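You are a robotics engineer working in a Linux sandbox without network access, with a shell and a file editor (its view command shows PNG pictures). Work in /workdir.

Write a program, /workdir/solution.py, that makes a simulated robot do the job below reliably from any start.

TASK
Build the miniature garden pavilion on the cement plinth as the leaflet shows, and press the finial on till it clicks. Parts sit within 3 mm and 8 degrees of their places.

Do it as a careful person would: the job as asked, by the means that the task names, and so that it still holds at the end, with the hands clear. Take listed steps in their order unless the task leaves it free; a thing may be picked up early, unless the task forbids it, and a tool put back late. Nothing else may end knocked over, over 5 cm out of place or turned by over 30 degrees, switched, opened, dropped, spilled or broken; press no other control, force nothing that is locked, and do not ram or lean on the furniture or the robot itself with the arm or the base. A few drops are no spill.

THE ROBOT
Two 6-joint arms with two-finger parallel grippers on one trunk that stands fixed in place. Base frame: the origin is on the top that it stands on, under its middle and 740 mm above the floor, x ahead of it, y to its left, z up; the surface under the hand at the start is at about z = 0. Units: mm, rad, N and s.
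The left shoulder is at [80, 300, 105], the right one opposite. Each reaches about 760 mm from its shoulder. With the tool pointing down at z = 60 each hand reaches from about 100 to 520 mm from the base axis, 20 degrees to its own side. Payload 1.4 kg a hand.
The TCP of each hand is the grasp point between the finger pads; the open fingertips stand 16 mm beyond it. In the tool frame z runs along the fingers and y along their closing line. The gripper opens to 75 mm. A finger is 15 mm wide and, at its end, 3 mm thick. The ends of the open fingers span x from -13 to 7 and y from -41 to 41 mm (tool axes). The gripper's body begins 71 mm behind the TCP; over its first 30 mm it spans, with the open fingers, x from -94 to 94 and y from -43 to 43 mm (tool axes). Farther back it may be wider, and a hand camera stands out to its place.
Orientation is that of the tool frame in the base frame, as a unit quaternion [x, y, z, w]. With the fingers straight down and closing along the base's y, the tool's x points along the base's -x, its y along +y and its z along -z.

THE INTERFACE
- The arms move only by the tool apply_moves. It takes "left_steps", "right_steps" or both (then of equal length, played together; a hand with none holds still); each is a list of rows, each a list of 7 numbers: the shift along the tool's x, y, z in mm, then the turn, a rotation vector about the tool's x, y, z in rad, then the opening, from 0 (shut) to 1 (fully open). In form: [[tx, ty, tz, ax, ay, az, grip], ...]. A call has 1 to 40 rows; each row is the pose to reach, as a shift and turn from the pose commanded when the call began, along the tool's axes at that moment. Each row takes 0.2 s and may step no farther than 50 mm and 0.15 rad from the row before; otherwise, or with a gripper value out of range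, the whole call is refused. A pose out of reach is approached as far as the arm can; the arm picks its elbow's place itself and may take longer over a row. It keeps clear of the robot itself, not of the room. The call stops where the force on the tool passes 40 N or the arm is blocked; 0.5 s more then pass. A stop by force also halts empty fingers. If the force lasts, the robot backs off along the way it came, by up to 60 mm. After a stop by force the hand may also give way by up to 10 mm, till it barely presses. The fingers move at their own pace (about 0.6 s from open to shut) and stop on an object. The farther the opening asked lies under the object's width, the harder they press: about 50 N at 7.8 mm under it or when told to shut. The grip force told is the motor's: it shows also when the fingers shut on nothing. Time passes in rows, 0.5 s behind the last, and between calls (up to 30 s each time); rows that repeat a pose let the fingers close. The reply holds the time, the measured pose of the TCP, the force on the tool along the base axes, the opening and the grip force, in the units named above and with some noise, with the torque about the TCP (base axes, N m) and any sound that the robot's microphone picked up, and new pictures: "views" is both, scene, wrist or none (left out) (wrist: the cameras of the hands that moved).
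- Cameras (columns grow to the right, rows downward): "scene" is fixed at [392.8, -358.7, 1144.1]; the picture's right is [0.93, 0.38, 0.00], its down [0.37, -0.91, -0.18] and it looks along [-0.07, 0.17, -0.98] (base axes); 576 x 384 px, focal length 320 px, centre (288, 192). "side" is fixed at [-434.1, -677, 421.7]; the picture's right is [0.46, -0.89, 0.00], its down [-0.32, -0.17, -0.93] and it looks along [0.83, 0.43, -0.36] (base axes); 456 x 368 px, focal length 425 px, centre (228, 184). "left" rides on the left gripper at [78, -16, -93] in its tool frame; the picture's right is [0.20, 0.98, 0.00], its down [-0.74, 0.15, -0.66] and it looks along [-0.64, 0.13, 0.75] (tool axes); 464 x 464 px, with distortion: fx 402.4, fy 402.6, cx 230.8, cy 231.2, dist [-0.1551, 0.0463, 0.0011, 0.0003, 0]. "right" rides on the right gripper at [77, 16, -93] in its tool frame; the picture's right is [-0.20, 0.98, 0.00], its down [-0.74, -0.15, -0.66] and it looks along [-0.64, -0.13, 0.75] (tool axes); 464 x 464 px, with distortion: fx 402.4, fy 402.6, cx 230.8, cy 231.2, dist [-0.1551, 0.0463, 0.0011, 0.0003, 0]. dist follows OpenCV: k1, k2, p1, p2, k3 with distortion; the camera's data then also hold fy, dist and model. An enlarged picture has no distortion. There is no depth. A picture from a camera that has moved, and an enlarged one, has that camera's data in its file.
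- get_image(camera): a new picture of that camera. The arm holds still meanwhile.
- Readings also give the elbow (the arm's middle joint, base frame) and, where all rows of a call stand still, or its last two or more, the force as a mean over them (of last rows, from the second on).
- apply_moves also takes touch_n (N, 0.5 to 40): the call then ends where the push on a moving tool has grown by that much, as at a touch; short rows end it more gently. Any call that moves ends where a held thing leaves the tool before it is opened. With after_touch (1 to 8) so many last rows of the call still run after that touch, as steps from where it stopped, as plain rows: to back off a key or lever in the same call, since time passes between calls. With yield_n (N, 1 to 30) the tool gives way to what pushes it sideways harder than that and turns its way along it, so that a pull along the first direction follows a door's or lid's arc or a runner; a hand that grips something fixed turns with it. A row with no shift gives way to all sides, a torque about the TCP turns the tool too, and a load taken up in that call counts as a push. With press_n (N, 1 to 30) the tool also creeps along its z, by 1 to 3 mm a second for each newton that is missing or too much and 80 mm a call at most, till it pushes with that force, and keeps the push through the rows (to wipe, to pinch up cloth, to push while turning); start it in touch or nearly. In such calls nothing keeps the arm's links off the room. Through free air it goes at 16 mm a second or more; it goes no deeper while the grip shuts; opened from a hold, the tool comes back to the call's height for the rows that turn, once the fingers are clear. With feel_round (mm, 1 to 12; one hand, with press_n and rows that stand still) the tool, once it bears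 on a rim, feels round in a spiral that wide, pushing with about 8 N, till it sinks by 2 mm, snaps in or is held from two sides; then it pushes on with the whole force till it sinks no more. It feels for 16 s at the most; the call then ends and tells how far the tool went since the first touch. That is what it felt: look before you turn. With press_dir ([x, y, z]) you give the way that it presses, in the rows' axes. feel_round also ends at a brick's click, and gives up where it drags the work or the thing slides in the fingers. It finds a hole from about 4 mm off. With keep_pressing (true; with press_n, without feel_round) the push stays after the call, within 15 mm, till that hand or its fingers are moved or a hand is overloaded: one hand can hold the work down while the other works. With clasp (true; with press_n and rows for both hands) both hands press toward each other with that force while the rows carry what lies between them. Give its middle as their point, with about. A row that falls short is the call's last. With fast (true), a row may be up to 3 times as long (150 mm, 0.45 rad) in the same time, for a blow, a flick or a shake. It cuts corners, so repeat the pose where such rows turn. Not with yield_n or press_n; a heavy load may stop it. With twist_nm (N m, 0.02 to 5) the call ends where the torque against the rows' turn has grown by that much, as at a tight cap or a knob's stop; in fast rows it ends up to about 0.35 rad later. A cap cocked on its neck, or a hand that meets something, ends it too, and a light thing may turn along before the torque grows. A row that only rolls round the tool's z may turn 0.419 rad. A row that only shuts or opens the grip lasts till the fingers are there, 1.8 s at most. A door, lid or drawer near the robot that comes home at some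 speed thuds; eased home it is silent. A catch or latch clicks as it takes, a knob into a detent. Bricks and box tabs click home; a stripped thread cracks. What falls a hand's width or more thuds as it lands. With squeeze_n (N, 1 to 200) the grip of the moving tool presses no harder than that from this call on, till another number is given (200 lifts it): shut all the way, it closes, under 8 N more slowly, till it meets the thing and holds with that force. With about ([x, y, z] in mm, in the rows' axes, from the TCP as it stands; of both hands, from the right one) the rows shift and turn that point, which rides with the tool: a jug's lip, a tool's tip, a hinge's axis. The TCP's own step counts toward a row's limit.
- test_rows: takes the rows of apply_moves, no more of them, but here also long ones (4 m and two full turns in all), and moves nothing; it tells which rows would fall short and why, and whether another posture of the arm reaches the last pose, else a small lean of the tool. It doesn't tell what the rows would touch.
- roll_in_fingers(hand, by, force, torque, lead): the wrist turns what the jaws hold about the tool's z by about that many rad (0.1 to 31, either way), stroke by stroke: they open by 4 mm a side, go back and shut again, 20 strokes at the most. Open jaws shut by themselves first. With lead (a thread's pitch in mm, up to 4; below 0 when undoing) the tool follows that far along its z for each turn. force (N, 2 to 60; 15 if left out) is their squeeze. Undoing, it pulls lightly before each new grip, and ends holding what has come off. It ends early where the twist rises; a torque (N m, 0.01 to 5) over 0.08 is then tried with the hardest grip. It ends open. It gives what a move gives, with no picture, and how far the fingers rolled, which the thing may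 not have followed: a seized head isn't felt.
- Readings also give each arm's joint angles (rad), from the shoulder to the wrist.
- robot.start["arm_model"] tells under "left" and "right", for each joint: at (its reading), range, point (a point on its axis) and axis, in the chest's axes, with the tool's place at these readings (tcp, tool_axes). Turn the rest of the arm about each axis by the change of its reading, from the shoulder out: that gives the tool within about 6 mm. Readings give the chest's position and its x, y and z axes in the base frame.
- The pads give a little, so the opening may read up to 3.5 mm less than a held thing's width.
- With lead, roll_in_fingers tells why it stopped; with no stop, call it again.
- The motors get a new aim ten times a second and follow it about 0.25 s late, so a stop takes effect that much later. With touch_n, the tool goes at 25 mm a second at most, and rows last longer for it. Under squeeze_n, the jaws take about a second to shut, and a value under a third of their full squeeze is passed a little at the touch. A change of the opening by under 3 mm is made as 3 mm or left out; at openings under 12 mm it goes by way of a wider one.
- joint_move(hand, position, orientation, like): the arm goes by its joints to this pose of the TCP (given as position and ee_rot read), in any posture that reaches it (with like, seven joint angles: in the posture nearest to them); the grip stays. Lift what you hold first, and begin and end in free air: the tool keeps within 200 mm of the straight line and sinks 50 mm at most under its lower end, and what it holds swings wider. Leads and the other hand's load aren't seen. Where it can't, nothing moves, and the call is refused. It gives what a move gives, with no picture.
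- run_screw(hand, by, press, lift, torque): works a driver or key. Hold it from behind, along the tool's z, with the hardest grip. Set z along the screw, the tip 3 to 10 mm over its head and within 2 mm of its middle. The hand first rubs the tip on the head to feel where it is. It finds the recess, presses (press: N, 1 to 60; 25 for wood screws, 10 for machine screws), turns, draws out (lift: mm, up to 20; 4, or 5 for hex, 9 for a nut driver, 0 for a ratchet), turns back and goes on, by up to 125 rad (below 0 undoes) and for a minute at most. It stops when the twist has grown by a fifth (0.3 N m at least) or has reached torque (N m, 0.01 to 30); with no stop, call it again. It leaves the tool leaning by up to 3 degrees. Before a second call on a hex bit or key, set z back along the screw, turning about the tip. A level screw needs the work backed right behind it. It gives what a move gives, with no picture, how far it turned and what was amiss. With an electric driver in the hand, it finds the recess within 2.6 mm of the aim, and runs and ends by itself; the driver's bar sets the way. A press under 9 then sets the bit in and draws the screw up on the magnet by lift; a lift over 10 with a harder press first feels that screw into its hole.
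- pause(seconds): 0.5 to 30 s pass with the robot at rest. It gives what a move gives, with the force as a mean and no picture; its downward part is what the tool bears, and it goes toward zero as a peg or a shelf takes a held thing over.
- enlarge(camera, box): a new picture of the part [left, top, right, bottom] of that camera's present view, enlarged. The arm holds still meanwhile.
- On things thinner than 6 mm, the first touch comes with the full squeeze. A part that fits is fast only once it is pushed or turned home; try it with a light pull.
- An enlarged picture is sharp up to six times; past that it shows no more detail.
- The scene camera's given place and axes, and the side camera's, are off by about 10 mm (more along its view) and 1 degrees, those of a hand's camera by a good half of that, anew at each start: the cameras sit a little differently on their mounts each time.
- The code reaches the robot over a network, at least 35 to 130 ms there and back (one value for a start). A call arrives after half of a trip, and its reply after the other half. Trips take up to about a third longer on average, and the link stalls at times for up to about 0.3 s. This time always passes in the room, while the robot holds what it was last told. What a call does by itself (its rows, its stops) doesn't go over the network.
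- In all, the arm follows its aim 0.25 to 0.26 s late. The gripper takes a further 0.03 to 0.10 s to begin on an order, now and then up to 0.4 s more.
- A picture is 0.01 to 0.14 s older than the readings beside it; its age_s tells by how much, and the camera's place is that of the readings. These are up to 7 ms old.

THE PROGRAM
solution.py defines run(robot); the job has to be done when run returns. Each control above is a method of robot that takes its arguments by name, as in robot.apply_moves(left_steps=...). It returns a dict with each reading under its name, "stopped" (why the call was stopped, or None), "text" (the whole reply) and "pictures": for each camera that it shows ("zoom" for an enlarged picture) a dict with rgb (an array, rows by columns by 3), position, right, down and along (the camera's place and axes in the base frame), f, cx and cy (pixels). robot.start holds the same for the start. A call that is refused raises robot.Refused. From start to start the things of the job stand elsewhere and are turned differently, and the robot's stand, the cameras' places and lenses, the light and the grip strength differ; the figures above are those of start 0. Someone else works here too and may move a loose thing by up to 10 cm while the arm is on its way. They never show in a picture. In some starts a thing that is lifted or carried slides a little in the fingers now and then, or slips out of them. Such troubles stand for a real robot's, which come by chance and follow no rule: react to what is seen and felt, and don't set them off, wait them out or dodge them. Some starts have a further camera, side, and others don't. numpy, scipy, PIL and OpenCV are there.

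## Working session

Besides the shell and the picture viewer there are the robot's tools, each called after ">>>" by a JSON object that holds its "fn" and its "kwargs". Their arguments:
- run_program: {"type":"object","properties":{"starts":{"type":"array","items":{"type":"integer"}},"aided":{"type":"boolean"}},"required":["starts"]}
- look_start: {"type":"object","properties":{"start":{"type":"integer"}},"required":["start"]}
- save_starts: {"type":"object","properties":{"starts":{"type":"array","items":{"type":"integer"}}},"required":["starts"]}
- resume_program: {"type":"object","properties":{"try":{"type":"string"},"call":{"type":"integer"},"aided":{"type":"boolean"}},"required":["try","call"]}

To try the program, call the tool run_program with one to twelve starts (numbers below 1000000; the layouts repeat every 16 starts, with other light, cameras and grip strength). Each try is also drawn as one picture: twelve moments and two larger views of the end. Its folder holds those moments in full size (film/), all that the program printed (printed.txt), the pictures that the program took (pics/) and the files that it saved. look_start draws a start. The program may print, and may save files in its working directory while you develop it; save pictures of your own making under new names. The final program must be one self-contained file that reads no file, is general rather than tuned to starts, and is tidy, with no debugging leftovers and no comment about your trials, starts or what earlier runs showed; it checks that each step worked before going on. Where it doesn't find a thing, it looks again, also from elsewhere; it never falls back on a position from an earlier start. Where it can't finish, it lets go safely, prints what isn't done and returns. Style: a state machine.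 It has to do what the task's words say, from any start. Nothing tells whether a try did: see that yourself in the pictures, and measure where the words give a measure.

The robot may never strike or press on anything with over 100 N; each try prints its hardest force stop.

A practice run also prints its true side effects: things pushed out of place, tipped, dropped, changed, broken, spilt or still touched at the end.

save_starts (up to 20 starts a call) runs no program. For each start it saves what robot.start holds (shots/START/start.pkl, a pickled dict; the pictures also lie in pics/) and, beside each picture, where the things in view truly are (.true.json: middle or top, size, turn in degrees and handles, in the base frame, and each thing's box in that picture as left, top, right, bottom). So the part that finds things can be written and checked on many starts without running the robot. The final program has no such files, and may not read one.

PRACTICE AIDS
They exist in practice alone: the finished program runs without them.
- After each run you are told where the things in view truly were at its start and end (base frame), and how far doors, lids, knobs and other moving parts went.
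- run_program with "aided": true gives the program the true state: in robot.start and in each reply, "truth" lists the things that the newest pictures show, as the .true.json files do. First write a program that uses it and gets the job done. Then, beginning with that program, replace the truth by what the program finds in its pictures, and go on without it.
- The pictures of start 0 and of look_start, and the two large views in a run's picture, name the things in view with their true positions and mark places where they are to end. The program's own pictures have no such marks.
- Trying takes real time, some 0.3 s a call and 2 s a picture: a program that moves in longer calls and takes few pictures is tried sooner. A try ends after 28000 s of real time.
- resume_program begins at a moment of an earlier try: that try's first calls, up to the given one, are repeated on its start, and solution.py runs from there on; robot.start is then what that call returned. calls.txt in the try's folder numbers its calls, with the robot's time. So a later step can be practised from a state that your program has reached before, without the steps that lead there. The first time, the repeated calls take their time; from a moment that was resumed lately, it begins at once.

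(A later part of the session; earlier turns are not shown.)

```bash
cd /workdir && cat src/10_geometry.py src/25_parts.py src/70_plan.py
```

```text
"""Builds the miniature garden pavilion on its plinth, in the leaflet's order, and presses the finial on.

All things are found by fitting their shapes to the cameras' pictures, and the same fits tell how the soft arms
stand off their readings. The states of Job, at the end of this file, follow each other like this:

    at first        fold_arms > survey (> sweep) > choose; calibrate before an arm's first errand
    for each part   choose > pick > reach > grasp > bring > post_watcher (> pass_tier) > hover > dip
                    > sink (> press) > release > check; after a miss, withdraw > hover; to grasp anew, set_down
    if need be      judge_plinth > hook > pull, before the posts go in
    after trouble   recover > trace (a fallen part) or survey
    at last         put_away > report
"""

import re
from functools import cached_property, lru_cache
from itertools import islice, product
from operator import itemgetter

import cv2
import numpy as np
from scipy.spatial import ConvexHull, distance_matrix
from scipy.spatial.transform import Rotation

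# ----------------------------------------------------------------------------
# Poses: 4x4 matrices, mm and rad. A small change of pose is (shift, turn).
# ----------------------------------------------------------------------------

X, Y, Z = np.eye(3)
DEG = np.pi / 180


def turn(vector):
    return cv2.Rodrigues(np.asarray(vector, float))[0]


def turn_vector(R):
    return Rotation.from_matrix(R).as_rotvec()


def spin(axis, angles):
    """Rotations about one unit axis, for any array of angles."""
    K, a = np.cross(np.eye(3), axis), np.asarray(angles, float)[..., None, None]
    return np.eye(3) + np.sin(a) * K + (1 - np.cos(a)) * (K @ K)


def nearest_rotation(M):
    u, _, vt = np.linalg.svd(M)
    return u @ vt


def pose(R=np.eye(3), p=(0, 0, 0)):
    T = np.zeros(np.broadcast_shapes(np.shape(R)[:-2], np.shape(p)[:-1]) + (4, 4))
    T[..., :3, :3], T[..., :3, 3], T[..., 3, 3] = R, p, 1
    return T


def flat_pose(x, y, z=0.0, yaw=0.0):
    return pose(spin(Z, yaw), (x, y, z))


def inverse(T):
    return pose(T[:3, :3].T, -T[:3, :3].T @ T[:3, 3])


def carry(T, points):
    moved = np.asarray(points, float) @ np.swapaxes(T[..., :3, :3], -1, -2)
    return moved + (T[:3, 3] if T.ndim == 2 else T[..., None, :3, 3])


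def nudge(T, change):
    return T @ pose(turn(change[3:]), change[:3])


def gap(A, B):
    """The change, along A's axes, that takes A to B."""
    D = inverse(A) @ B
    return np.r_[D[:3, 3], turn_vector(D[:3, :3])]


def shifted(T, by):
    return pose(T[..., :3, :3], T[..., :3, 3] + by)


def yaw_of(T):
    return np.arctan2(T[1, 0] - T[0, 1], T[0, 0] + T[1, 1])


def lean_of(T):
    return np.arccos(np.clip(T[2, 2], -1, 1))


def length(v):
    return float(np.linalg.norm(v))


def unit(v):
    return np.asarray(v, float) / max(length(v), 1e-9)


def wrapped(angle):
    return (angle + np.pi) % (2 * np.pi) - np.pi


def adjoint(T):
    A = np.zeros((6, 6))
    A[:3, :3] = A[3:, 3:] = T[:3, :3]
    A[:3, 3:] = np.cross(T[:3, 3], T[:3, :3].T).T
    return A


def spread(shift, degrees):
    """A pose's covariance from standard deviations; each argument is one number or three."""
    return np.diag(np.r_[np.ones(3) * shift, np.ones(3) * degrees * DEG] ** 2)


def in_axes(R, covariance):
    """A covariance given along outer axes, for a frame that is turned by R against them."""
    A = adjoint(pose(R.T))
    return A @ covariance @ A.T



# ----------------------------------------------------------------------------
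# The kit, and the leaflet's steps. Each thing's origin is under its middle;
# the plinth's is under the middle of the posts, with the step toward -y.
# ----------------------------------------------------------------------------

CORNERS = square(100)
TIER = 30.0


def plinth_shape():
    shape = Shape().block(rectangle(164, 194, 0, -15), 0, 14.5).block(square(136), 14.5, TIER)
    for x, y in CORNERS:
        shape.rim(square(17, x, y), TIER)
    for radius, x, y in (8.6, -29, -14), (8.6, 29, -14), (10.6, 0, 4):
        shape.rim(circle(radius, x, y), TIER)
    return shape.rim(rectangle(47.6, 33.2, 0, -87.2), 14.5)


def step_shape():
    shape = Shape().filler(rectangle(46, 32), 0, 12).filler(rectangle(46, 18, 0, 7), 12, 20)
    profile = np.array([(-16, 1), (-16, 12), (-2, 12), (-2, 20), (16, 20), (16, 1), (-16, 1)])
    ends = [np.c_[np.full(len(profile), x), profile] for x in (-23, 23)]
    shape.lines += list(zip(*ends))[:-1]
    return shape.stroke(ends[0]).stroke(ends[1])


def post_shape():
    shape = Shape().block(square(16), 1, 12, top=False, sides=False).filler(square(14), 0, 1).filler(square(8), 12, 88)
    for x, y in square(2):
        shape.filler(square(5.5, 5.25 * x, 5.25 * y), 12, 91)
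        shape.stroke(np.array([(8 * x, 8 * y, 1), (8 * x, 8 * y, 91)]))
        shape.stroke(np.array([(8 * x, 0, 12), (8 * x, 2.5 * y, 12), (8 * x, 2.5 * y, 91), (8 * x, 8 * y, 91),
                               (2.5 * x, 8 * y, 91), (2.5 * x, 8 * y, 12), (0, 8 * y, 12)]))
    return shape.lathe([(3.3, 88), (3.3, 98), (1.7, 100)], [2])


def frame_shape():
    shape = Shape()
    for width in 118, 84:
        shape.rim(square(width), 0).rim(square(width), 12)
        shape.lines += list(zip(at_height(square(width), 0), at_height(square(width), 12)))
    for side in -50.5, 50.5:
        shape.filler(rectangle(118, 17, 0, side), 0, 12).filler(rectangle(17, 118, side, 0), 0, 12)
    for x, y in CORNERS:
        shape.rim(circle(4, x, y, 16), 12)
    return shape


def large_roof_shape():
    shape = Shape().block(square(82.8), 2, 8, top=False).filler(square(79), 0, 2).block(square(156), 8, 12)
    shape.loft(square(156), 12, square(90), 22, False, False, False).loft(square(90), 22, square(30), 41, False, False, False)
    return shape.block(square(30), 41, 62.6, foot=False).filler(square(27.2), 62.6, 64)


def small_roof_shape():
    shape = Shape().block(square(86), 0, 4).loft(square(86), 4, square(17.6), 25.5, False, False, False)
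    return shape.lathe([(8, 25.5), (8, 40), (2.37, 40), (2.37, 47.5), (1.1, 49)], [0, 1])


def finial_shape():
    return Shape().lathe([(7.5, 0), (7.5, 10), (5, 12), (6.5, 16), (0.7, 27)], [0, 1, 3])


def leaflet_shape():
    low, high = rectangle(420, 193), rectangle(420, 2, 0, 57)
    face = np.vstack([at_height(low[:2], 0), at_height(high[1::-1], 265), at_height(low[:1], 0)])
    return Shape().solid(at_height(low, 0), at_height(high, 265)).stroke(face)


class Colour:
    def __init__(self, hues, saturations, lights=(0, 256)):
        self.hues, self.saturations, self.lights = hues, saturations, lights

    def is_like(self, other):
        return all(a[0] < b[1] and b[0] < a[1] for a, b in ((self.hues, other.hues), (self.saturations, other.saturations)))

    def mask(self, view):
        hue, saturation, light = view.colours
        return (((hue - self.hues[0]) % 360 <= self.hues[1] - self.hues[0]) & (light > self.lights[0]) & (light < self.lights[1])
                & (saturation >= self.saturations[0]) & (saturation <= self.saturations[1]))


TOP = Colour((197, 245), (0.12, 0.6), (0, 240))
GREY = Colour((0, 360), (0, 0.15), (65, 256))
GREEN = Colour((140, 197), (0.25, 9))
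RED = Colour((-20, 40), (0.22, 9))
ORANGE = Colour((15, 46), (0.38, 9))
BROWN = Colour((0, 55), (0.11, 0.55))
PINE = Colour((45, 80), (0.18, 9))
GOLD = Colour((62, 100), (0.3, 9))


class Kind:
    """turns: how often it looks the same in a turn about z (ROUND: always).
    holds: where it can be pinched, as the first arguments of Grasp.
    lying: the turns, in degrees, that take it from upright to the other ways in which it lies still."""

    def __init__(self, name, shape, colour, turns, holds=(), lying=()):
        self.name, self.shape, self.colour, self.turns, self.holds = name, shape, colour, turns, holds
        self.rests = [shape.resting(turn(vector * DEG)) for vector in (0 * Z, *lying)]

    def equals(self, T):
        return T @ flat_pose(0, 0, 0, np.arange(self.turns) * 2 * np.pi / self.turns)

    def yaws(self, rest, last):
        """The turns on the top that are worth trying in a search, around the last one; the leaflet faces the robot."""
        middle, half = (-90 * DEG, 45) if self is LEAFLET else (last, 180 / self.turns if lean_of(rest) < 0.1 else 180)
        return middle + np.arange(-half, half + 1, 15 if self.shape.radius < 60 else 7.5) * DEG


def nearest_equal(kind, T, near):
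    """Of the poses in which a thing at T looks the same, the one that is turned least against near."""
    angle = yaw_of(inverse(T) @ near)
    step = 2 * np.pi / kind.turns
    return T @ flat_pose(0, 0, 0, angle if kind.turns == ROUND else round(angle / step) * step)


def panel(name, height, levels):
    """A panel is pinched by its faces, at these heights and costs; if it lies flat, by its long edges."""
    faces = [(x, 0, z, 0, 4, abs(x) / 60 + cost) for x in (-26, 0, 26) for z, cost in levels]
    edges = [(x, 0, z, way, height, z - 4, 1) for x in (-22, 0, 22) for z in (4.6, 6.2, 7.8) for way in (0, 180)]
    return Kind(name, Shape().block(rectangle(90.4, 4), 0, height), PINE, 2, faces + edges, [90 * X])


ROUND = 24
PLINTH = Kind("plinth", plinth_shape(), GREY, 1)
RACK = Kind("parts holder", Shape().block(rectangle(230, 130), 0, 18), PINE, 2)
LEAFLET = Kind("leaflet", leaflet_shape(), GREY, 1)
STEP = Kind("step block", step_shape(), GREY, 1,
            [(0, 7, z, way, 46, cost) for z, cost in ((12, 0), (15.5, 1)) for way in (90, -90)]
            + [(0, 1, 14, way, 46, 2) for way in (90, -90)]
            + [(0, y, z, way, width, cost) for y, z, width, cost in ((7, 17.5, 18, 2), (0, 8, 32, 1)) for way in (0, 180)],
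            [-90 * X, 90 * X, 90 * Y, -90 * Y, 150 * X, 180 * X])
STOOL = Kind("drum stool", Shape().lathe([(7.1, 0), (7.85, 0.7), (7.85, 23.6), (7.1, 25)], [1, 2, 3]), GREEN, ROUND,
             [(0, 0, 16, 0, 15.8, 0), (0, 0, 19.5, 0, 15.8, 0.7), (0, 0, 9, 90, 25, 4, 1)], [90 * Y])
TABLE = Kind("miniature table", Shape().lathe([(10, 0), (10, 28), (15.6, 28), (15.6, 37)], [0, 2, 3]), GREY, ROUND,
             [(0, 0, 30, 0, 31.2, 0), (0, 0, 33, 0, 31.2, 0.7), (0, 0, 8, 0, 20, 3), (0, 0, 14, 90, 38, 4, 1)], [79 * Y, 180 * Y])
POST = Kind("grooved post", post_shape(), RED, 4,
            [(0, 0, z, 0, 16, cost) for z, cost in ((42, 0.3), (58, 0), (76, 0.6))], [90 * Y])
SCREEN = panel("lattice screen", 70, [(24, 0.3), (42, 0), (58, 0.2)])
RAILING = panel("low railing", 32, [(21, 0), (25, 0.3)])
PANELS = SCREEN, RAILING
FRAME = Kind("beam frame", frame_shape(), BROWN, 4,
             [(0, y, z, 0, 17, cost) for y in (-50.5, 50.5) for z, cost in ((6, 0), (8, 0.4), (9.5, 1.5))])
LARGE_ROOF = Kind("large roof", large_roof_shape(), ORANGE, 4, [(0, 0, 50, 0, 30, 0), (0, 0, 54, 0, 30, 0.5)])
SMALL_ROOF = Kind("small roof", small_roof_shape(), ORANGE, 4,
                  [(0, 0, z, way, 16, cost) for z, cost in ((32, 0), (35, 0.6)) for way in range(0, 90, 15)])
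FINIAL = Kind("finial", finial_shape(), GOLD, ROUND, [(0, 0, 10, 0, 15, 0), (0, 0, 7.5, 90, 27, 2, 1), (0, 0, 7.5, -90, 27, 2, 1)], [97 * Y])


class Place:
    """A part's place; depth: how far it sinks from where it first meets its seat; on: what makes the seat,
    if not the plinth; stance: the part's pose there, if it is not upright."""

    def __init__(self, kind, x, y, z, depth, on=None, degrees=0, stance=np.eye(4)):
        self.kind, self.T, self.depth, self.on = kind, flat_pose(x, y, z, degrees * DEG) @ stance, depth, on


LEAFLET_STEPS = [
    [Place(STEP, 0, -87.2, 7, 7.5)],
    [Place(STOOL, -29, -14, 18, 12), Place(STOOL, 29, -14, 18, 12), Place(TABLE, 0, 4, 18, 12)],
    [Place(POST, x, y, 18, 12) for x, y in CORNERS],
    [Place(SCREEN, 0, 50, TIER, 80, POST)],
    [Place(RAILING, x, 0, TIER, 80, POST, 90) for x in (-50, 50)],
    [Place(FRAME, 0, 0, 110, 8, POST)],
    [Place(LARGE_ROOF, 0, 0, 114, 8, FRAME)],
    [Place(SMALL_ROOF, 0, 0, 171.5, 6.5, LARGE_ROOF)],
    [Place(FINIAL, 0, 0, 211.5, 9, SMALL_ROOF)],
]
RACK_SLOTS = ([Place(POST, x, -45, 6, 12) for x in (-90, -30, 30, 90)]
              + [Place(RAILING, x, 5, 6, 12) for x in (-55, 55)] + [Place(SCREEN, 0, 47, 6, 12)])
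END_SLOTS = [Place(kind, *slot.T[:3, 3], slot.depth, RACK, degrees, kind.shape.resting(turn(90 * DEG * Y)))
             for kind in PANELS for slot in RACK_SLOTS if slot.kind in PANELS for degrees in (0, 180)]


# ----------------------------------------------------------------------------
# Choosing the hand and the grasp that take a part to its place.
# ----------------------------------------------------------------------------

LEEWAY_COSTS = np.inf, np.inf, 3, 1.5, 0.5, 0


class Errand:
    """One pick and one put. pick: the tool's pose in the part's frame; put: the part's pose at the end.
    place: None for a stop on the table top. drop: how far the part is left to slide down by itself."""

    def __init__(self, cost, arm, part, grasp, pick, put, place=None, drop=0.0):
        self.cost, self.arm, self.part, self.grasp, self.place, self.drop = cost, arm, part, grasp, place, drop
        self.pick, self.put = inverse(part.T) @ pick, put @ inverse(grasp.T)


def pick_costs(world, arm, part):
    """For each grasp: what it costs to take the part by it, and the tool's pose for that.
    Close to the arm's own base, the robot is asked what it allows."""
    grasps = grasps_of(part.kind)
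    if world.held(part):
        costs = np.where((grasps == nearest_grasp(part)) & (arm.held is part), 4.0, np.inf)
        return costs, np.array([part.T @ grasp.T for grasp in grasps])
    room = world.room(arm)
    room.cramped[0] = 36
    costs, tools = grasp_costs(arm, room, part.kind, part.T, grasps, world.lift(part), world.pick_play)
    for k in np.flatnonzero(np.isfinite(costs)):
        q = arm.solve(tools[k])
        if room.measure(arm, q, FULL_GAP)[1][0] < 16:
            costs[k] += LEEWAY_COSTS[arm.leeway(q)]
    return costs + [grasp.cost for grasp in grasps], tools


def nearest_grasp(part):
    """The grasp that is most like the way in which a held part sits in the fingers."""
    pads = pose(p=PAD)
    return min(grasps_of(part.kind), key=lambda grasp: length(gap(pads, part.local @ grasp.T @ pads) * [1, 1, 1, 40, 40, 40]))


def put_costs(world, arm, place, built=()):
    """For each grasp: what it costs to put a part in this place, the tool's pose there and the drop that is left."""
    options = []
    for drop in (0, 15, 30, 45, 60) if place.depth > 50 else (0, 4) if place.depth > 10 else (0,):
        T = shifted(world.seat(place), Z * drop)
        room = world.room(arm, extra=[(place.kind.shape, T)] + [(other.kind.shape, world.seat(other)) for other in built])
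        costs, tools = grasp_costs(arm, room, place.kind, T, grasps_of(place.kind), place.depth + 5 - drop, PUT_PLAY)
        options.append((costs + drop / 20 + 0.3 * (drop > 0), tools, np.full(len(costs), drop)))
    best = np.argmin([costs for costs, _, _ in options], 0)
    return [np.array(each)[best, np.arange(len(best))] for each in zip(*options)]


def hardest_first(world, places):
    """The place that would be hardest to reach once the others are filled."""
    def cost(place):
        others = [other for other in places if other is not place]
        return min(np.min(put_costs(world, arm, place, others)[0] + [grasp.cost for grasp in grasps_of(place.kind)]) for arm in world.arms)

    return max(places, key=cost) if len(places) > 1 else places[0]


def dislike(arm, grasps, shunned):
    """What each grasp costs for being like those that have failed."""
    return np.array([sum(3 / (1 + abs(grasp.tilt - other.tilt) / 10) for hand, other in shunned if hand is arm) for grasp in grasps])


def plan_press(world, place, finial, shunned):
    """The best errand that takes the finial on its pin by the bulb, where the fingers can't slide down it."""
    errands = []
    for arm in world.arms:
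        costs, tools = grasp_costs(arm, world.room(arm), FINIAL, finial.T, BULB_GRASPS, 4, PICK_PLAY)
        costs += dislike(arm, BULB_GRASPS, shunned) + [grasp.cost for grasp in BULB_GRASPS]
        errands += [Errand(cost, arm, finial, grasp, tool, tool, place) for cost, grasp, tool in zip(costs, BULB_GRASPS, tools)]
    return cheapest(errands)


def cheapest(errands):
    return min((errand for errand in errands if np.isfinite(errand.cost)), key=lambda errand: errand.cost, default=None)


def plan(world, place, parts, shunned):
    """The best errand that brings one of these parts to the place, or at least nearer to it; None if there is none."""
    grasps = grasps_of(place.kind)
    puts = {arm: put_costs(world, arm, place) for arm in world.arms}
    picks = {(arm, part): pick_costs(world, arm, part) for arm in world.arms for part in parts}
    errands = []
    for (arm, part), (costs, tools) in picks.items():
        if not world.held(part):
            costs += dislike(arm, grasps, shunned)
        total = costs + puts[arm][0] + 3 * world.held(part) * dislike(arm, grasps, shunned)
        k = total.argmin()
        errands.append(Errand(total[k], arm, part, grasps[k], tools[k], puts[arm][1][k], place, puts[arm][2][k]))
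    best = min(errands, key=lambda errand: errand.cost)
    part = min(parts, key=lambda part: min(picks[arm, part][0].min() for arm in world.arms))
    if best.cost > 13:
        errands += stopovers(world, part, {arm: picks[arm, part] for arm in world.arms}, puts)
    return cheapest(errands) or (plan_set_down(world, part) if world.snug or world.held(part) else None)


def plan_upending(world, panel, shunned):
    """The best errand that takes a flat panel by its edges and stands it on end in a free slot of the holder."""
    room, picks = world.room(world.arms[0], without=[panel]), [pick_costs(world, arm, panel)[0] for arm in world.arms]
    slots = [slot for slot in END_SLOTS if slot.kind is panel.kind and room.headroom(carry(world.seat(slot), panel.shape.skin)) > -slot.depth - 3]

    def cost(slot):
        return np.min(np.minimum(picks, 40) + [put_costs(world, arm, slot)[0] for arm in world.arms])

    return plan(world, min(slots, key=cost), [panel], shunned) if slots else None


def plan_rescue(world, place, panel, shunned):
    """The best errand for a panel that has fallen. It looks the same either way up, and is taken to be the way up that suits best."""
    if nearest_grasp(panel).by_edges if world.held(panel) else abs(panel.T[2, 1]) > 0.5:
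        return plan_upending(world, panel, shunned)
    options = {}
    for panel.local in [panel.local] + [panel.local @ pose(turn(np.pi * Y), 2 * panel.shape.middle)] * panel.astray:
        options[plan(world, place, [panel], shunned)] = panel.local
    best = cheapest(filter(None, options))
    panel.local = options[best]
    return best


def plan_set_down(world, part):
    """The best errand that gets a part onto the open top, as nearly upright as may be."""
    return cheapest(stopovers(world, part, {arm: pick_costs(world, arm, part) for arm in world.arms}, {}))


def ways_down(world, part, anyhow):
    """The ways to set a part down, the cheapest first: (cost, pose at rest, pose in which it is let go).
    At a pinch it may be left to tip into its rest; anyhow: or to tumble as it hangs from upright fingers."""
    kind, ways = part.kind, []
    for rest in kind.rests if anyhow or kind is FINIAL or lean_of(part.T) > 0.5 else kind.rests[:1]:
        size = np.ptp(carry(rest, kind.shape.corners), axis=0)
        for axis in [0 * X] + [X, -X, Y, -Y] * world.snug:
            tipped = kind.shape.resting(turn(axis * np.arctan2(size[1::-1] @ axis[:2] ** 2, size[2]) / 2) @ rest[:3, :3])
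            ways.append(((4 if anyhow else 1.3) * lean_of(rest) + length(axis), rest, tipped))
    if anyhow and world.held(part):
        ways.append((12, *[kind.shape.resting(tool_axes(0, 0) @ part.local[:3, :3])] * 2))
    return sorted(ways, key=lambda way: way[0])


def stopovers(world, part, picks, puts):
    """Errands that set a part down on the top where it can be taken anew, by either hand, as puts need it if any are given."""
    kind, grasps, random = part.kind, grasps_of(part.kind), np.random.default_rng(int(max(arm.reply["t"] for arm in world.arms)))
    rooms = {arm: world.room(arm, without=[part]) for arm in world.arms}
    ring = at_height(np.vstack([circle(kind.shape.radius * k + 15) for k in (0, 0.5, 1)]), 6)
    spots = [flat_pose(*spot, 0, random.uniform(0, 2 * np.pi)) for spot in random.uniform(*(world.top() + [[130], [-130]]), (500, 2))]
    spots = [spot for spot in spots if rooms[world.arms[0]].freedom(carry(spot, ring), 0)]

    def best_grasp(T, costs, play):
        options = []
        for arm in world.arms:
            some = np.flatnonzero(np.isfinite(costs[arm]))
            there, tools = grasp_costs(arm, rooms[arm], kind, T, grasps[some], CLEAR, play)
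            options += [(costs[arm][k] + cost, arm, k, tool) for k, cost, tool in zip(some, there, tools)]
        return min(options, key=lambda option: option[0], default=(np.inf,))

    def by_way_of(rest, tipped):
        for count, spot in enumerate(spots):
            cost, *way = best_grasp(spot @ tipped, {arm: picks[arm][0] for arm in world.arms}, PUT_PLAY)
            if puts and np.isfinite(cost):
                cost += best_grasp(spot @ rest, {arm: puts[arm][0] + [grasp.cost for grasp in grasps] for arm in puts}, PICK_PLAY)[0]
            if np.isfinite(cost):
                yield cost + 2 + 8 * (kind in PANELS), *way
            elif count > (40 if world.snug else 150):
                return

    errands = []
    for extra, *poses in ways_down(world, part, not puts):
        for cost, arm, k, tool in islice(by_way_of(*poses), 20 * (len(errands) <= 20)):
            errands.append(Errand(cost + extra, arm, part, grasps[k], picks[arm][1][k], tool))
    return errands
```

```bash
cd /workdir && sed -n 1,330p src/80_job.py
```

```text
# ----------------------------------------------------------------------------
# The job, as a state machine: each state is a method that returns the next one.
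# ----------------------------------------------------------------------------

class Lost(Trouble):
    """A thing is not where it was believed to be."""


class Aim:
    """Where a part's foot is to be set, against the middle of its seat as the pictures show it. Each miss tells
    how the foot drifts on its way down, and makes it less likely that the seat truly lies where the foot has landed."""
    CATCH = 1.0

    def __init__(self, doubt):
        random = np.random.default_rng(0)
        self.seats = random.multivariate_normal(np.zeros(2), doubt, 900) * random.uniform(0.7, 1.6, (900, 1))
        self.odds, self.drifts, self.offset = np.ones(900), [], np.zeros(2)

    def missed(self, landing):
        self.drifts.append(np.clip(landing - self.offset, -1.5, 1.5))
        self.odds[np.linalg.norm(self.seats - self.offset - self.drifts[-1], axis=1) < self.CATCH] *= 0.15
        best = self.seats[((distance_matrix(self.seats, self.seats) < self.CATCH) @ self.odds).argmax()]
        self.offset = best - np.sum(self.drifts, 0) / (len(self.drifts) + 1)


class Job:
    MOST_TRIES, MOST_PULLS, MOST_MISSES = 20, 9, 4
    HOVER, PLUNGE = 3.0, 5.0
    DIP = np.eye(6)[SHOULDER]

    def __init__(self, robot):
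        self.robot, self.world = robot, World(robot)
        self.place = self.errand = self.aim = self.watcher = self.stray = self.origin = self.stand = None
        self.calibrated, self.restarts, self.shunned, self.tries, self.plinth_set = [], [], [], 0, False

    def run(self):
        state = self.fold_arms
        while state:
            try:
                state = state()
            except (Trouble, self.robot.Refused) as trouble:
                print(f"{state.__name__}: {trouble}")
                self.tries += 1
                state = self.recover if self.tries < self.MOST_TRIES + 6 else self.report

    # -- moves and looks that the states share --------------------------------

    def find_way(self, arm, goal, escape=4):
        """Takes an arm, with what it holds, through free air to a posture; returns whether there was a way."""
        path = route(arm, self.world.room(arm, now=True), goal, escape) if np.isfinite(goal).all() else None
        if path is not None:
            arm.move(path)
            arm.anchor()
        return path is not None

    def go(self, arm, goal, escape=4):
        if not self.find_way(arm, goal, escape):
            raise Trouble(f"there is no free way for the {arm.side} arm")

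    def tour(self, arm, point, nearest, farthest, count, aslant=False):
        """Takes a hand's camera to one place after another from which it sees a point, and yields at each."""
        for q in viewpoints(arm, self.world.room(arm, now=True), point, nearest, farthest, count, aslant):
            if self.find_way(arm, q):
                yield q

    def send_home(self, arm):
        """Folds an arm away; if the other one is in its way, that one goes first."""
        if np.abs(arm.q - arm.HOME).max() > 4 * DEG and not self.find_way(arm, arm.HOME):
            self.find_way(self.world.other(arm), arm.HOME)
            self.go(arm, arm.HOME, 25)

    def make_way_for(self, arm):
        self.watcher = None
        self.send_home(self.world.other(arm))

    def fold_away(self):
        """Sends both arms home, the one that only watched first."""
        for arm in sorted(self.world.arms, key=lambda arm: arm is not self.watcher):
            self.send_home(arm)
        self.watcher = None

    def rise(self, arm, straight):
        path = rising(arm, arm.tool.T, straight)
        path = path[((path > arm.chain.limits[:, 0] + DEG) & (path < arm.chain.limits[:, 1] - DEG)).all(1)]
        arm.move(path if len(path) else [arm.q - self.DIP * 8 * DEG], 9, 0)

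    def look(self, arm, *things, **ball):
        """Takes a picture and checks these things in it, after what they stand in. Returns what it says of the last."""
        world = self.world
        self.view = arm.picture(**ball)
        supports = [support for support in (world.rack, world.plinth) if any(thing.parent is support for thing in things)]
        self.seen = {thing: world.observe(thing, self.view) for thing in dict.fromkeys(supports + list(things))}
        for thing in things:
            if thing.place and thing.kind is not POST and thing.missed >= 4:
                world.let_fall(thing, None)
                raise Lost(f"the {thing.kind.name} has left its place")
        return self.seen[things[-1]]

    def open_places(self):
        filled = [part.place for part in self.world.parts]
        return next((left for step in LEAFLET_STEPS if (left := [place for place in step if place not in filled])), [])

    # -- finding things ---------------------------------------------------------

    def fold_arms(self):
        for arm in self.world.arms:
            arm.move([arm.q - np.eye(6)[SHOULDER] * 50 * DEG, arm.HOME])
            arm.jump(arm.HOME)
        self.world.overview = View(self.robot.get_image(camera="scene")["pictures"]["scene"], self.world.scene)
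        return self.survey

    def survey(self):
        """Looks over the table with the scene camera, with the arms out of its way in one posture after another."""
        world, self.errand = self.world, None
        grid = level_grid(*(world.top() + [[100, 30], [-50, -30]]), 25, 20).reshape(-1, 3)
        unseen = np.ones(len(grid))
        self.fold_away()
        for _ in range(4):
            hidden = np.zeros(len(grid), bool)
            for arm in world.arms:
                hidden |= self.stand_aside(arm, grid, unseen)
            unseen *= np.where(hidden, 1, 0.05)
            world.overview = world.scene_view()
            world.review(world.overview)
            if world.find_missing(world.overview):
                return self.choose
        return self.sweep

    def stand_aside(self, arm, grid, weights):
        """Moves an arm to where it hides least of the weighted grid from the scene camera; returns what it hides."""
        postures = arm.HOME + np.random.default_rng(0).uniform([-90, -15, -50, -20, 0, 0], [90, 50, 25, 110, 0, 0], (400, 6)) * DEG
        balls = arm.balls(postures)
        fit = (balls[:, 7:, 2] > 250).all(1) & (balls[:, 15:, 2] > 370).all(1) & (balls[..., 1] * -arm.camera_side > 130).all(1)
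        fit &= np.isfinite(arm.chain.strain(postures)) & (self.world.room(arm, now=True).cost(arm, postures, FULL_GAP, arm.load()) == 0)
        options = [(Balls(each, 60).hides(grid, self.world.scene.T[:3, 3]), q) for each, q in zip(balls[fit], postures[fit])]
        hidden, q = min(options, key=lambda option: option[0] @ weights, default=(weights < 0, arm.HOME))
        self.go(arm, q)
        return hidden

    def sweep(self):
        """Looks over the table with the hands' cameras for what the scene camera did not show."""
        world = self.world
        for point in level_grid(*(world.top() + [[200, 130], [0, 0]]), 210, 0).reshape(-1, 3):
            arm = min(world.arms, key=lambda arm: length(point - arm.chain.base))
            self.make_way_for(arm)
            for _ in self.tour(arm, point, 380, 450, 1):
                if world.find_missing(arm.picture()):
                    return self.choose
        print("Not found:", ", ".join(thing.kind.name for thing in world.things if not thing.known))
        self.tries += 3
        self.stray = next((part for part in world.parts if part.fallen and not part.known), None)
        return self.trace if self.stray else self.choose

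    def calibrate(self):
        """Learns how the errand's arm stands off its readings, by looking at large things from several sides.
        If they don't stand as surveyed, one may have been moved: then this is begun anew after another survey."""
        arm, world = self.errand.arm, self.world
        self.make_way_for(arm)
        marks = sorted((thing for thing in world.things[1:5] if thing.known), key=lambda thing: length(thing.middle - arm.chain.base))
        memory, world.strain = world.belief.memory(), 0
        for mark, count, opening in (marks[0], 4, FULL_GAP), (marks[1], 3, 40):
            arm.grip(opening)
            for _ in self.tour(arm, mark.middle, 250, 350, count):
                view = arm.picture()
                world.observe_fingers(arm, view)
                verdicts = [world.observe(thing, view) for thing in dict.fromkeys([mark] + marks)]
                if (False in verdicts or world.strain > 25) and self.restarts.count(arm) < 2:
                    self.restarts.append(arm)
                    world.belief.recall(memory)
                    arm.note(arm.reply)
                    return self.survey
        if np.sqrt(np.trace(arm.tool.covariance(marks[0])[:3, :3])) > 4:
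            raise Lost(f"the {arm.side} camera does not find the {marks[0].kind.name}")
        self.calibrated.append(arm)
        return self.choose

    # -- setting the plinth ---------------------------------------------------------

    def judge_plinth(self):
        """Plans the next pull, as long as the plinth stands where a panel could not be put in, or has been drawn too far."""
        world, here = self.world, self.world.plinth.T @ PLINTH_MIDDLE
        if self.origin is None and panel_costs(world, [here])[0] > 14:
            self.origin, self.stand = here, better_stand(world)
        if self.origin is not None and self.tries < self.MOST_PULLS:
            if length((here - self.origin)[:2, 3]) > MOST_SHIFT + 3 or panel_costs(world, [here])[0] > 10.5:
                self.errand = plan_pull(world, self.origin, self.stand)
        if self.errand is None:
            self.plinth_set, self.tries = True, 0
            return self.choose
        return self.hook if self.errand.arm in self.calibrated else self.calibrate

    def hook(self):
        """Brings the shut fingers over a socket of the plinth."""
        arm, plinth, pick = self.errand.arm, self.errand.part, self.errand.pick
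        self.make_way_for(arm)
        arm.grip(0)
        self.go(arm, rising(arm, plinth.T @ pick, 4)[-1])
        if self.look(arm, plinth) is False:
            raise Lost("the plinth is not where it was")
        arm.move(rising(arm, plinth.T @ pick, 4)[::-1], 8, 3)
        self.line_up()
        return self.pull

    def pull(self):
        """Dips the fingertips into the socket and draws the plinth along."""
        arm, plinth, way = self.errand.arm, self.errand.part, self.errand.way
        arm.move(arm.solve(shifted(plinth.T @ self.errand.pick, -Z * np.array([[4], [7], [10]]))), 3, 3)
        start, far = arm.tool.T, length(way) + PULL_PLAY
        for along in np.minimum(np.arange(6, far + 24, 6), far):
            stopped = arm.strive(arm.solve(shifted(start, unit(way) * along - 3 * Z)))
            if stopped or (arm.tool.T - start)[:3, 3] @ unit(way) > length(way) - 2:
                break
        arm.relax()
        middle = dragged(plinth.T @ PLINTH_MIDDLE, self.errand.socket, way)[-1]
        self.world.lay(plinth, middle @ inverse(PLINTH_MIDDLE), 3 + length(way) / 5, 2 + length(way) / 10)
        self.rise(arm, 12)
        if not any([self.look(arm, plinth) for _ in self.tour(arm, plinth.middle, 280, 360, 2)]):
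            raise Lost("the plinth is not where it was drawn to")
        return self.choose

    # -- taking a part ----------------------------------------------------------------

    def choose(self):
        """Plans the next errand."""
        world, places = self.world, self.open_places()
        self.errand, self.tries = None, self.tries + 1
        if not places or world.clicked and places[0].kind is not FINIAL or self.tries > self.MOST_TRIES:
            return self.put_away
        for arm in world.arms:
            if arm.held and arm.held.kind not in [place.kind for place in places]:
                self.errand = plan_set_down(world, arm.held)
                return self.set_down if self.errand else self.put_away
        parts = [part for part in world.parts if part.kind in [place.kind for place in places] and part.known and not part.place]
        if not (parts and world.plinth.known and world.loaded):
            return self.survey
        if places[0].kind is POST and not self.plinth_set:
            return self.judge_plinth
        if self.place not in places:
            self.place, self.shunned = hardest_first(world, places), []
        parts = [part for part in parts if part.kind is self.place.kind]
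        parts = [part for part in parts if world.held(part)] or [part for part in parts if part.parent is world.plinth] or parts
        self.stray = next((part for part in parts if part.vague), None)
        if self.stray or not parts:
            return self.trace if parts else self.survey
        if self.place.kind is FINIAL and world.sits(parts[0], self.place):
            self.errand = plan_press(world, self.place, parts[0], self.shunned)
        else:
            fallen = [part for part in parts if part.kind in PANELS and part.fallen]
            self.errand = fallen and plan_rescue(world, self.place, fallen[0], self.shunned) or plan(world, self.place, parts, self.shunned)
        if self.errand is None and not world.snug:
            world.snug = True
            return self.choose
        if self.errand is None:
            for part in parts:
                part.vague = part.astray
            raise Trouble(f"neither hand can bring the {self.place.kind.name} to its place")
        if self.errand.arm.held:
            return self.bring if self.errand.place else self.set_down
        return self.pick if self.errand.arm in self.calibrated else self.calibrate

    def pick(self):
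        """Brings the open hand over the part and makes sure that it is still there."""
        errand, world = self.errand, self.world
        arm, part = errand.arm, errand.part
        self.make_way_for(arm)
        arm.grip(min(errand.grasp.width + world.pick_play, FULL_GAP))
        planned = part.T
        self.go(arm, rising(arm, planned @ errand.pick, world.lift(part))[-1])
        seen = self.look(arm, part)
        if not seen and self.tries < 4 and world.observe(world.plinth, self.view) is False:
            raise Lost("the plinth is not where it was")
        if part.parent is None and (not seen or part.kind in (STEP, FINIAL)):
            rest = min(part.kind.rests, key=lambda rest: abs(lean_of(rest) - lean_of(planned)))
            seen = world.find(part, self.view, [rest], either_way=True)
        if not seen:
            if self.seen.get(part.parent) is not False:
                world.lose(part)
                part.vague = bool(self.seen.get(part.parent))
            raise Lost(f"the {part.kind.name} is not where it was")
        found = nearest_equal(part.kind, part.T, planned)
        errand.pick = inverse(part.T) @ found @ errand.pick
        moved = gap(planned @ errand.grasp.T, found @ errand.grasp.T)
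        return self.choose if length(moved[:3]) > 12 or length(moved[3:]) > 12 * DEG else self.reach

    def pad_offset(self):
        """How far the pads stand from where they are to pinch the part."""
        errand = self.errand
        return gap(errand.part.T @ errand.pick @ pose(p=PAD), errand.arm.tool.T @ pose(p=PAD))

    def line_up(self):
        """Looks and corrects till the fingers stand where they are to, or as low as what they meet lets them."""
        errand, arm, part = self.errand, self.errand.arm, self.errand.part
        for attempt in range(8):
            if self.look(arm, part) is False:
                raise Lost(f"the {part.kind.name} is not at the fingers")
            if (np.abs(self.pad_offset()) < np.r_[1.2, 1.4, 1.2, np.ones(3) * DEG] * (1 + attempt / 6)).all():
                return
            goal = part.T @ errand.pick
            arm.run_up(arm.solve(goal))
            held_up = arm.tool.T[2, 3] - goal[2, 3]
            if attempt == 2 and held_up > 1.5:
                errand.pick = inverse(part.T) @ shifted(goal, Z * min(held_up + 0.5, 3))
                arm.forget_lag()
        raise Trouble(f"the fingers do not come to the {part.kind.name}")

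    def reach(self):
        """Lowers the open fingers around the part; beside a flat panel, till they touch what it lies on."""
        arm, part, pick = self.errand.arm, self.errand.part, self.errand.pick
        arm.move(rising(arm, part.T @ pick, self.world.lift(part))[:-4:-1], 10)
        if self.look(arm, part) is False:
            raise Lost(f"the {part.kind.name} is not under the fingers")
        arm.move(rising(arm, shifted(part.T @ pick, Z), self.world.lift(part))[-4::-1], 7, 4)
        self.line_up()
        if self.errand.grasp.by_edges:
            arm.play(np.linspace(arm.aim, arm.aim + self.DIP * self.HOVER / self.lever(), 4)[1:])
        return self.grasp

    def grasp(self):
        """Shuts the fingers, and lifts the part if they have met it."""
        arm, part, grasp = self.errand.arm, self.errand.part, self.errand.grasp
        arm.relax()
        arm.grip(0)
        if not grasp.width - 3.5 < arm.gap < grasp.width + 2:
            raise Trouble(f"the fingers shut to {arm.gap:.1f} mm on the {part.kind.name}")
        if part.parent is not None:
            part.parent.loosen(on_top(part.parent.T, 1.5, 1, 0.01))
        local = inverse(nudge(grasp.T @ pose(p=PAD), self.pad_offset() * [1, 0, 1, 0, 1, 0]) @ pose(p=-PAD))
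        part.reset(arm.tool, local, about_pads(local, spread((1.0, 0.25, 0.8), (0.5, 0.8, 0.5))))
```

```bash
cd /workdir && sed -n 330,640p src/80_job.py
```

```text
        part.reset(arm.tool, local, about_pads(local, spread((1.0, 0.25, 0.8), (0.5, 0.8, 0.5))))
        arm.held, part.fallen, part.astray, part.vague = part, grasp.by_edges, False, False
        if grasp in BULB_GRASPS:
            return self.press
        self.rise(arm, self.world.lift(part))
        self.check_hold()
        return self.bring if self.errand.place else self.set_down

    def check_hold(self, *others):
        """Makes sure that the hand still holds its part, and sees how it sits in the fingers and against the others."""
        arm, part = self.errand.arm, self.errand.part
        if arm.gap < self.errand.grasp.width / 2:
            raise Lost(f"the {part.kind.name} is no longer in the fingers")
        self.look(arm, *others, part)

    def let_go(self, straight):
        arm = self.errand.arm
        arm.relax()
        arm.held.hang_on(None)
        arm.held = None
        arm.grip(min(self.errand.grasp.width + PUT_PLAY, FULL_GAP))
        self.rise(arm, straight)

    def set_down(self):
        """Sets the part on the table top, to be taken anew."""
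        arm, part, target = self.errand.arm, self.errand.part, self.errand.put
        self.go(arm, rising(arm, target @ inverse(part.local), CLEAR)[-1])
        self.check_hold()
        path = rising(arm, target @ inverse(part.local), CLEAR)
        arm.move(np.vstack([path[::-1], arm.solve(shifted(target, -2.5 * Z) @ inverse(part.local))]), 6, 4)
        self.let_go(CLEAR)
        self.world.lay(part, part.T, 3, 6)
        self.look(arm, part)
        return self.choose

    # -- putting a part in ----------------------------------------------------------

    def over_rim(self, height):
        """The part's pose at this height over where it first meets its seat."""
        errand = self.errand
        seat = nearest_equal(errand.part.kind, self.world.seat(errand.place), errand.put)
        return shifted(seat, Z * (errand.place.depth + height))

    def height(self):
        return self.errand.part.T[2, 3] - self.over_rim(0)[2, 3]

    def lever(self):
        """How far the part sinks for each radian of the shoulder."""
        return length((self.errand.part.T[:3, 3] - self.errand.arm.chain.base)[:2]) - 20

    def seat_things(self):
        """The plinth or the holder, the parts that make the errand's seat, and its part."""
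        world, errand = self.world, self.errand
        return [world.support(errand.place), *(part for part in world.parts if part.place and part.kind is errand.place.on), errand.part]

    def watch(self):
        """Looks at the part and its seat with the other hand's camera; returns what it says of the part."""
        place = self.errand.place
        rim = carry(self.world.seat(place), Z * place.depth / 2)
        return self.watcher and self.look(self.watcher, *self.seat_things(), point=rim, radius=place.kind.shape.radius + 55)

    def look_at_seat(self):
        self.watch()
        self.check_hold(*self.seat_things()[:-1])

    def bring(self):
        """Carries the part to just over its seat."""
        arm, part, support = self.errand.arm, self.errand.part, self.world.support(self.errand.place)
        self.make_way_for(arm)
        self.go(arm, rising(arm, self.over_rim(5) @ inverse(part.local), 5)[-1])
        self.look_at_seat()
        if self.seen[support] is False and not any(self.seen[thing] for thing in self.seen if thing is not part):
            raise Lost(f"the {support.kind.name} is not where it was")
        arm.move(rising(arm, self.over_rim(5) @ inverse(part.local), 5)[:-4:-1], 10)
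        self.look_at_seat()
        return self.post_watcher

    def post_watcher(self):
        """Brings the other hand's camera to where it sees the part and its seat from the side."""
        world, arm = self.world, self.errand.arm
        idle, support = world.other(arm), world.support(self.errand.place)
        for posture in islice(world.side_views(arm, self.seat_things()), 3):
            self.watcher = idle
            if idle.opening < FULL_GAP:
                idle.grip(FULL_GAP)
            self.go(idle, posture)
            if self.look(idle, support, point=support.middle, radius=210) and self.watch():
                break
        self.check_hold(*self.seat_things()[:-1])
        ray = unit((self.errand.part.middle - arm.camera.T[:3, 3])[:2])
        self.aim = Aim(0.4 * np.eye(2) + (0.4 if self.watcher else 3) * np.outer(ray, ray))
        return self.pass_tier if self.errand.part.kind is STEP else self.hover

    def pass_tier(self):
        """Takes the step block down in front of the plinth's tier, which rises right beside its recess."""
        arm, part = self.errand.arm, self.errand.part
        column = np.array([self.over_rim(height) for height in (max(self.height(), 9), 9)])
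        arm.move(arm.solve(shifted(column, -7 * self.world.plinth.T[:3, 1]) @ inverse(part.local)), 6)
        return self.hover

    def foot_miss(self, T):
        """How far to the side of its seat the part's foot is at its worst corner, if the part has the pose T."""
        corners = self.errand.part.shape.corners
        heights = corners @ self.over_rim(0)[2, :3]
        foot = corners[heights < heights.min() + 3]
        return np.linalg.norm((carry(T, foot) - carry(self.over_rim(0), foot))[:, :2], axis=1).max()

    def is_guided(self):
        """Whether the part is below the rim of its seat and in line with it."""
        part, sunk = self.errand.part, -self.height()
        return sunk > 2.5 and self.foot_miss(part.T) < 4 + sunk / 20 and lean_of(inverse(self.over_rim(0)) @ part.T) < 5 * DEG

    def hover(self):
        """Lines the part up so that a dip of the shoulder alone lands it in its seat."""
        arm, part, aside, held_up = self.errand.arm, self.errand.part, np.r_[self.aim.offset, 0], 0
        for attempt in range(10):
            goal = arm.solve(shifted(self.over_rim(0), aside) @ inverse(part.local)) - self.DIP * self.HOVER / self.lever()
            arm.run_up(goal)
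            held_up = held_up + 1 if arm.tool.T[2, 3] > arm.tool_at(goal)[2, 3] + 3 else 0
            self.look_at_seat()
            if held_up == 3:
                return self.withdraw
            landing = arm.tool_at(arm.q + self.DIP * self.height() / self.lever()) @ part.local
            if self.foot_miss(shifted(landing, -aside)) < 0.7 + 0.12 * attempt and not held_up:
                break
        return self.dip

    def dip(self):
        """Lowers the part by the shoulder, and leans on it lightly if it stays on the rim."""
        arm, part = self.errand.arm, self.errand.part
        arm.play(np.linspace(arm.aim, arm.aim + self.DIP * (self.height() + self.PLUNGE) / self.lever(), 7)[1:])
        for _ in range(3):
            if 2.5 > self.height() > -3.5:
                arm.play([arm.aim + arm.lean(part.middle, -2.5 * Z)] * 3)
        self.look_at_seat()
        return self.sink if self.is_guided() else self.withdraw

    def withdraw(self):
        """Lifts the part off its seat for another attempt."""
        arm, part = self.errand.arm, self.errand.part
        if self.world.clicked:
            return self.release
        self.aim.missed((part.T - self.over_rim(0))[:2, 3])
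        arm.relax()
        column = shifted(part.T, Z * np.linspace(0, max(12 - self.height(), 6), 8)[1:, None])
        arm.move(arm.solve(column @ inverse(part.local)), 4)
        arm.anchor()
        arm.forget_lag()
        if len(self.aim.drifts) == self.MOST_MISSES:
            raise Trouble(f"the {part.kind.name} does not go into its place")
        self.look_at_seat()
        return self.pass_tier if part.kind is STEP else self.hover

    def sink(self):
        """Lowers the part, which its seat now guides; down a long groove, it looks on the way.
        It makes for the very middle of the place, so that the play of one seat upon another does not add up."""
        world, arm, part, place = self.world, self.errand.arm, self.errand.part, self.errand.place
        depth = place.depth - self.errand.drop
        for goal in [stop for stop in (18, 45) if stop < depth - 8] + [depth + 2, depth + 6]:
            heights = np.linspace(self.height(), -goal, int(abs(self.height() + goal) / 8) + 3)[1:]
            centring = (world.support(place).T @ place.T - world.seat(place))[:3, 3] * [1, 1, 0]
            arm.move(arm.solve(np.array([shifted(self.over_rim(height), centring) for height in heights]) @ inverse(part.local)), 3, 3)
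            self.look_at_seat()
            if self.height() < 2 - depth or not self.is_guided():
                break
        if self.height() > -0.6 * depth or not self.is_guided():
            return self.withdraw
        return self.press if part.kind is FINIAL and 0 <= self.errand.grasp.tilt <= 70 else self.release

    def press(self):
        """Presses the finial down ever harder, without letting it stray, till it clicks. As that carries the roofs
        to the far side of their play, it then draws them back to a millimetre short of where they were."""
        arm, point = self.errand.arm, self.errand.part.middle
        arm.relax()
        start, aim = arm.q, arm.aim
        J = arm.chain.jacobian(start + arm.joints.offsets, point)
        for force in np.arange(2, 50, 2):
            if self.world.clicked or length(arm.reply[arm.side + "_contact_force"]) > 32:
                break
            if arm.play(np.linspace(arm.aim, aim + arm.lean(point, -force * Z), 4)[1:]):
                break
            aim = aim - 0.6 * np.linalg.solve(J, J @ (arm.q - start) * [1, 1, 0, 1, 1, 1])
        arm.relax()
        arm.move([start + np.linalg.solve(J, np.r_[unit((arm.chain.base - point)[:2]), np.zeros(4)])], 0.7, 3)
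        return self.release

    def release(self):
        part, place, support = self.errand.part, self.errand.place, self.world.support(self.errand.place)
        seat = self.over_rim(-place.depth)
        self.let_go(place.depth + 5 - self.errand.drop)
        part.reset(support, inverse(support.T) @ seat, spread((0.7, 0.7, 1), 1.2))
        part.sunk, part.astray = place.depth, place.on is RACK
        support.loosen(on_top(support.T, 0.7, 0.4, 0.01))
        return self.check

    def check(self):
        """Sees whether the part that was just let go sits in its place."""
        world, arm, part, place = self.world, self.errand.arm, self.errand.part, self.errand.place
        seen, tour = bool(self.watch()), self.tour(arm, part.middle, 220, 320, 3)
        seen |= bool(self.look(arm, *self.seat_things()))
        while not (seen and world.sits(part, place)) and next(tour, None) is not None:
            seen |= bool(self.look(arm, *self.seat_things()))
        if not (seen or world.clicked):
            print(f"The {part.kind.name} is not to be seen in its place.")
            self.stray = part
            world.let_fall(part, place)
            return self.trace
        if place.on is RACK:
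            return self.choose
        if world.clicked or world.sits(part, place) and part.kind is not FINIAL:
            if part.kind is POST:
                part.reset(world.plinth, place.T, spread((0.35, 0.35, 0.2), (0.2, 0.2, 1.5)))
            part.reset(world.plinth, nearest_equal(part.kind, part.local, place.T), part.covariance(world.plinth))
            part.place, part.astray, world.snug, self.tries = place, False, False, 0
            print(f"The {part.kind.name} is in its place.")
        else:
            self.shunned.append((arm, self.errand.grasp))
        return self.choose

    # -- when things go wrong, and the end -------------------------------------------

    def recover(self):
        """Lifts the hand clear, with its part if it still holds it, so that the work can be planned anew."""
        world, errand, dropped = self.world, self.errand, False
        if errand:
            arm, part = errand.arm, errand.part
            if arm.held and (world.clicked or errand.grasp in BULB_GRASPS):
                return self.release
            arm.relax()
            if arm.held:
                arm.grip(0)
                dropped = arm.gap < errand.grasp.width / 2
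            elif errand.grasp and arm.gap < errand.grasp.width + PUT_PLAY:
                arm.grip(min(errand.grasp.width + PUT_PLAY, FULL_GAP))
            if dropped:
                arm.held = None
                world.let_fall(part, errand.place)
            elif errand.grasp:
                self.shunned.append((arm, errand.grasp))
            if arm.held:
                part.loosen(about_pads(part.local, spread((3, 0.3, 3), (1, 4, 1))))
            column = arm.solve(shifted(arm.tool.T, Z * np.arange(0, 130, 5)[:, None]))
            column = column[np.isfinite(column).all(1)]
            self.rise(arm, 5 * (world.room(arm).measure(arm, column, arm.opening, arm.load())[0] == 0).sum() + 1)
            arm.anchor()
        if self.tries >= self.MOST_TRIES:
            return self.put_away
        self.stray = errand and errand.part
        return self.trace if self.stray and self.stray.vague else self.survey

    def shots_of(self, point, nearest, farthest):
        """Looks at a point from several sides, with either hand."""
        world, shots = self.world, []
        arms = sorted(world.arms, key=lambda arm: length(point - arm.chain.base) - 300 * (arm in self.calibrated))
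        for aslant, arm in product((False, True), arms):
            if len(shots) < 3 and not arm.held:
                self.make_way_for(arm)
                arm.grip(FULL_GAP)
                for _ in self.tour(arm, point, nearest, farthest, 4, aslant):
                    self.look(arm, world.plinth, world.rack)
                    shots.append(Shot(arm, self.view))
        return shots

    def trace(self):
        """Works out how a fallen part lies, and its like beside it, which it may have knocked: first from afar and then from close by."""
        world, part, afresh = self.world, self.stray, self.stray.vague
        twins = [other for other in world.parts if other.kind is part.kind and other is not part and other.known
                 and not (other.place or world.held(other)) and length((other.middle - part.middle)[:2]) < 60]
        shots, part.vague, part.fallen = self.shots_of(part.middle, 280, 380), False, True
        for twin in twins:
            world.lose(twin)
        for twin in twins:
            Search(world, twin, shots).succeeds(widely=False)
            twin.known = True
        if not Search(world, part, shots).succeeds(widely=True):
            return self.survey if afresh and not part.known else self.choose
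        Search(world, part, self.shots_of(part.middle, 190, 270)).succeeds(widely=False)
        return self.check if self.errand and self.errand.place and world.sits(part, self.errand.place) else self.choose

    def put_away(self):
        """Sets down what a hand still holds, and folds the arms away."""
        world = self.world
        for arm in world.arms:
            if arm.held:
                self.errand = plan_set_down(world, arm.held)
                if self.errand:
                    return self.set_down
        self.fold_away()
        return self.report

    def report(self):
        filled = [part.place for part in self.world.parts]
        missing = [place.kind.name for step in LEAFLET_STEPS for place in step if place not in filled]
        print("Not put in place: " + ", ".join(missing) if missing else "The pavilion is built, and the finial has clicked on.")


def run(robot):
    Job(robot).run()
```

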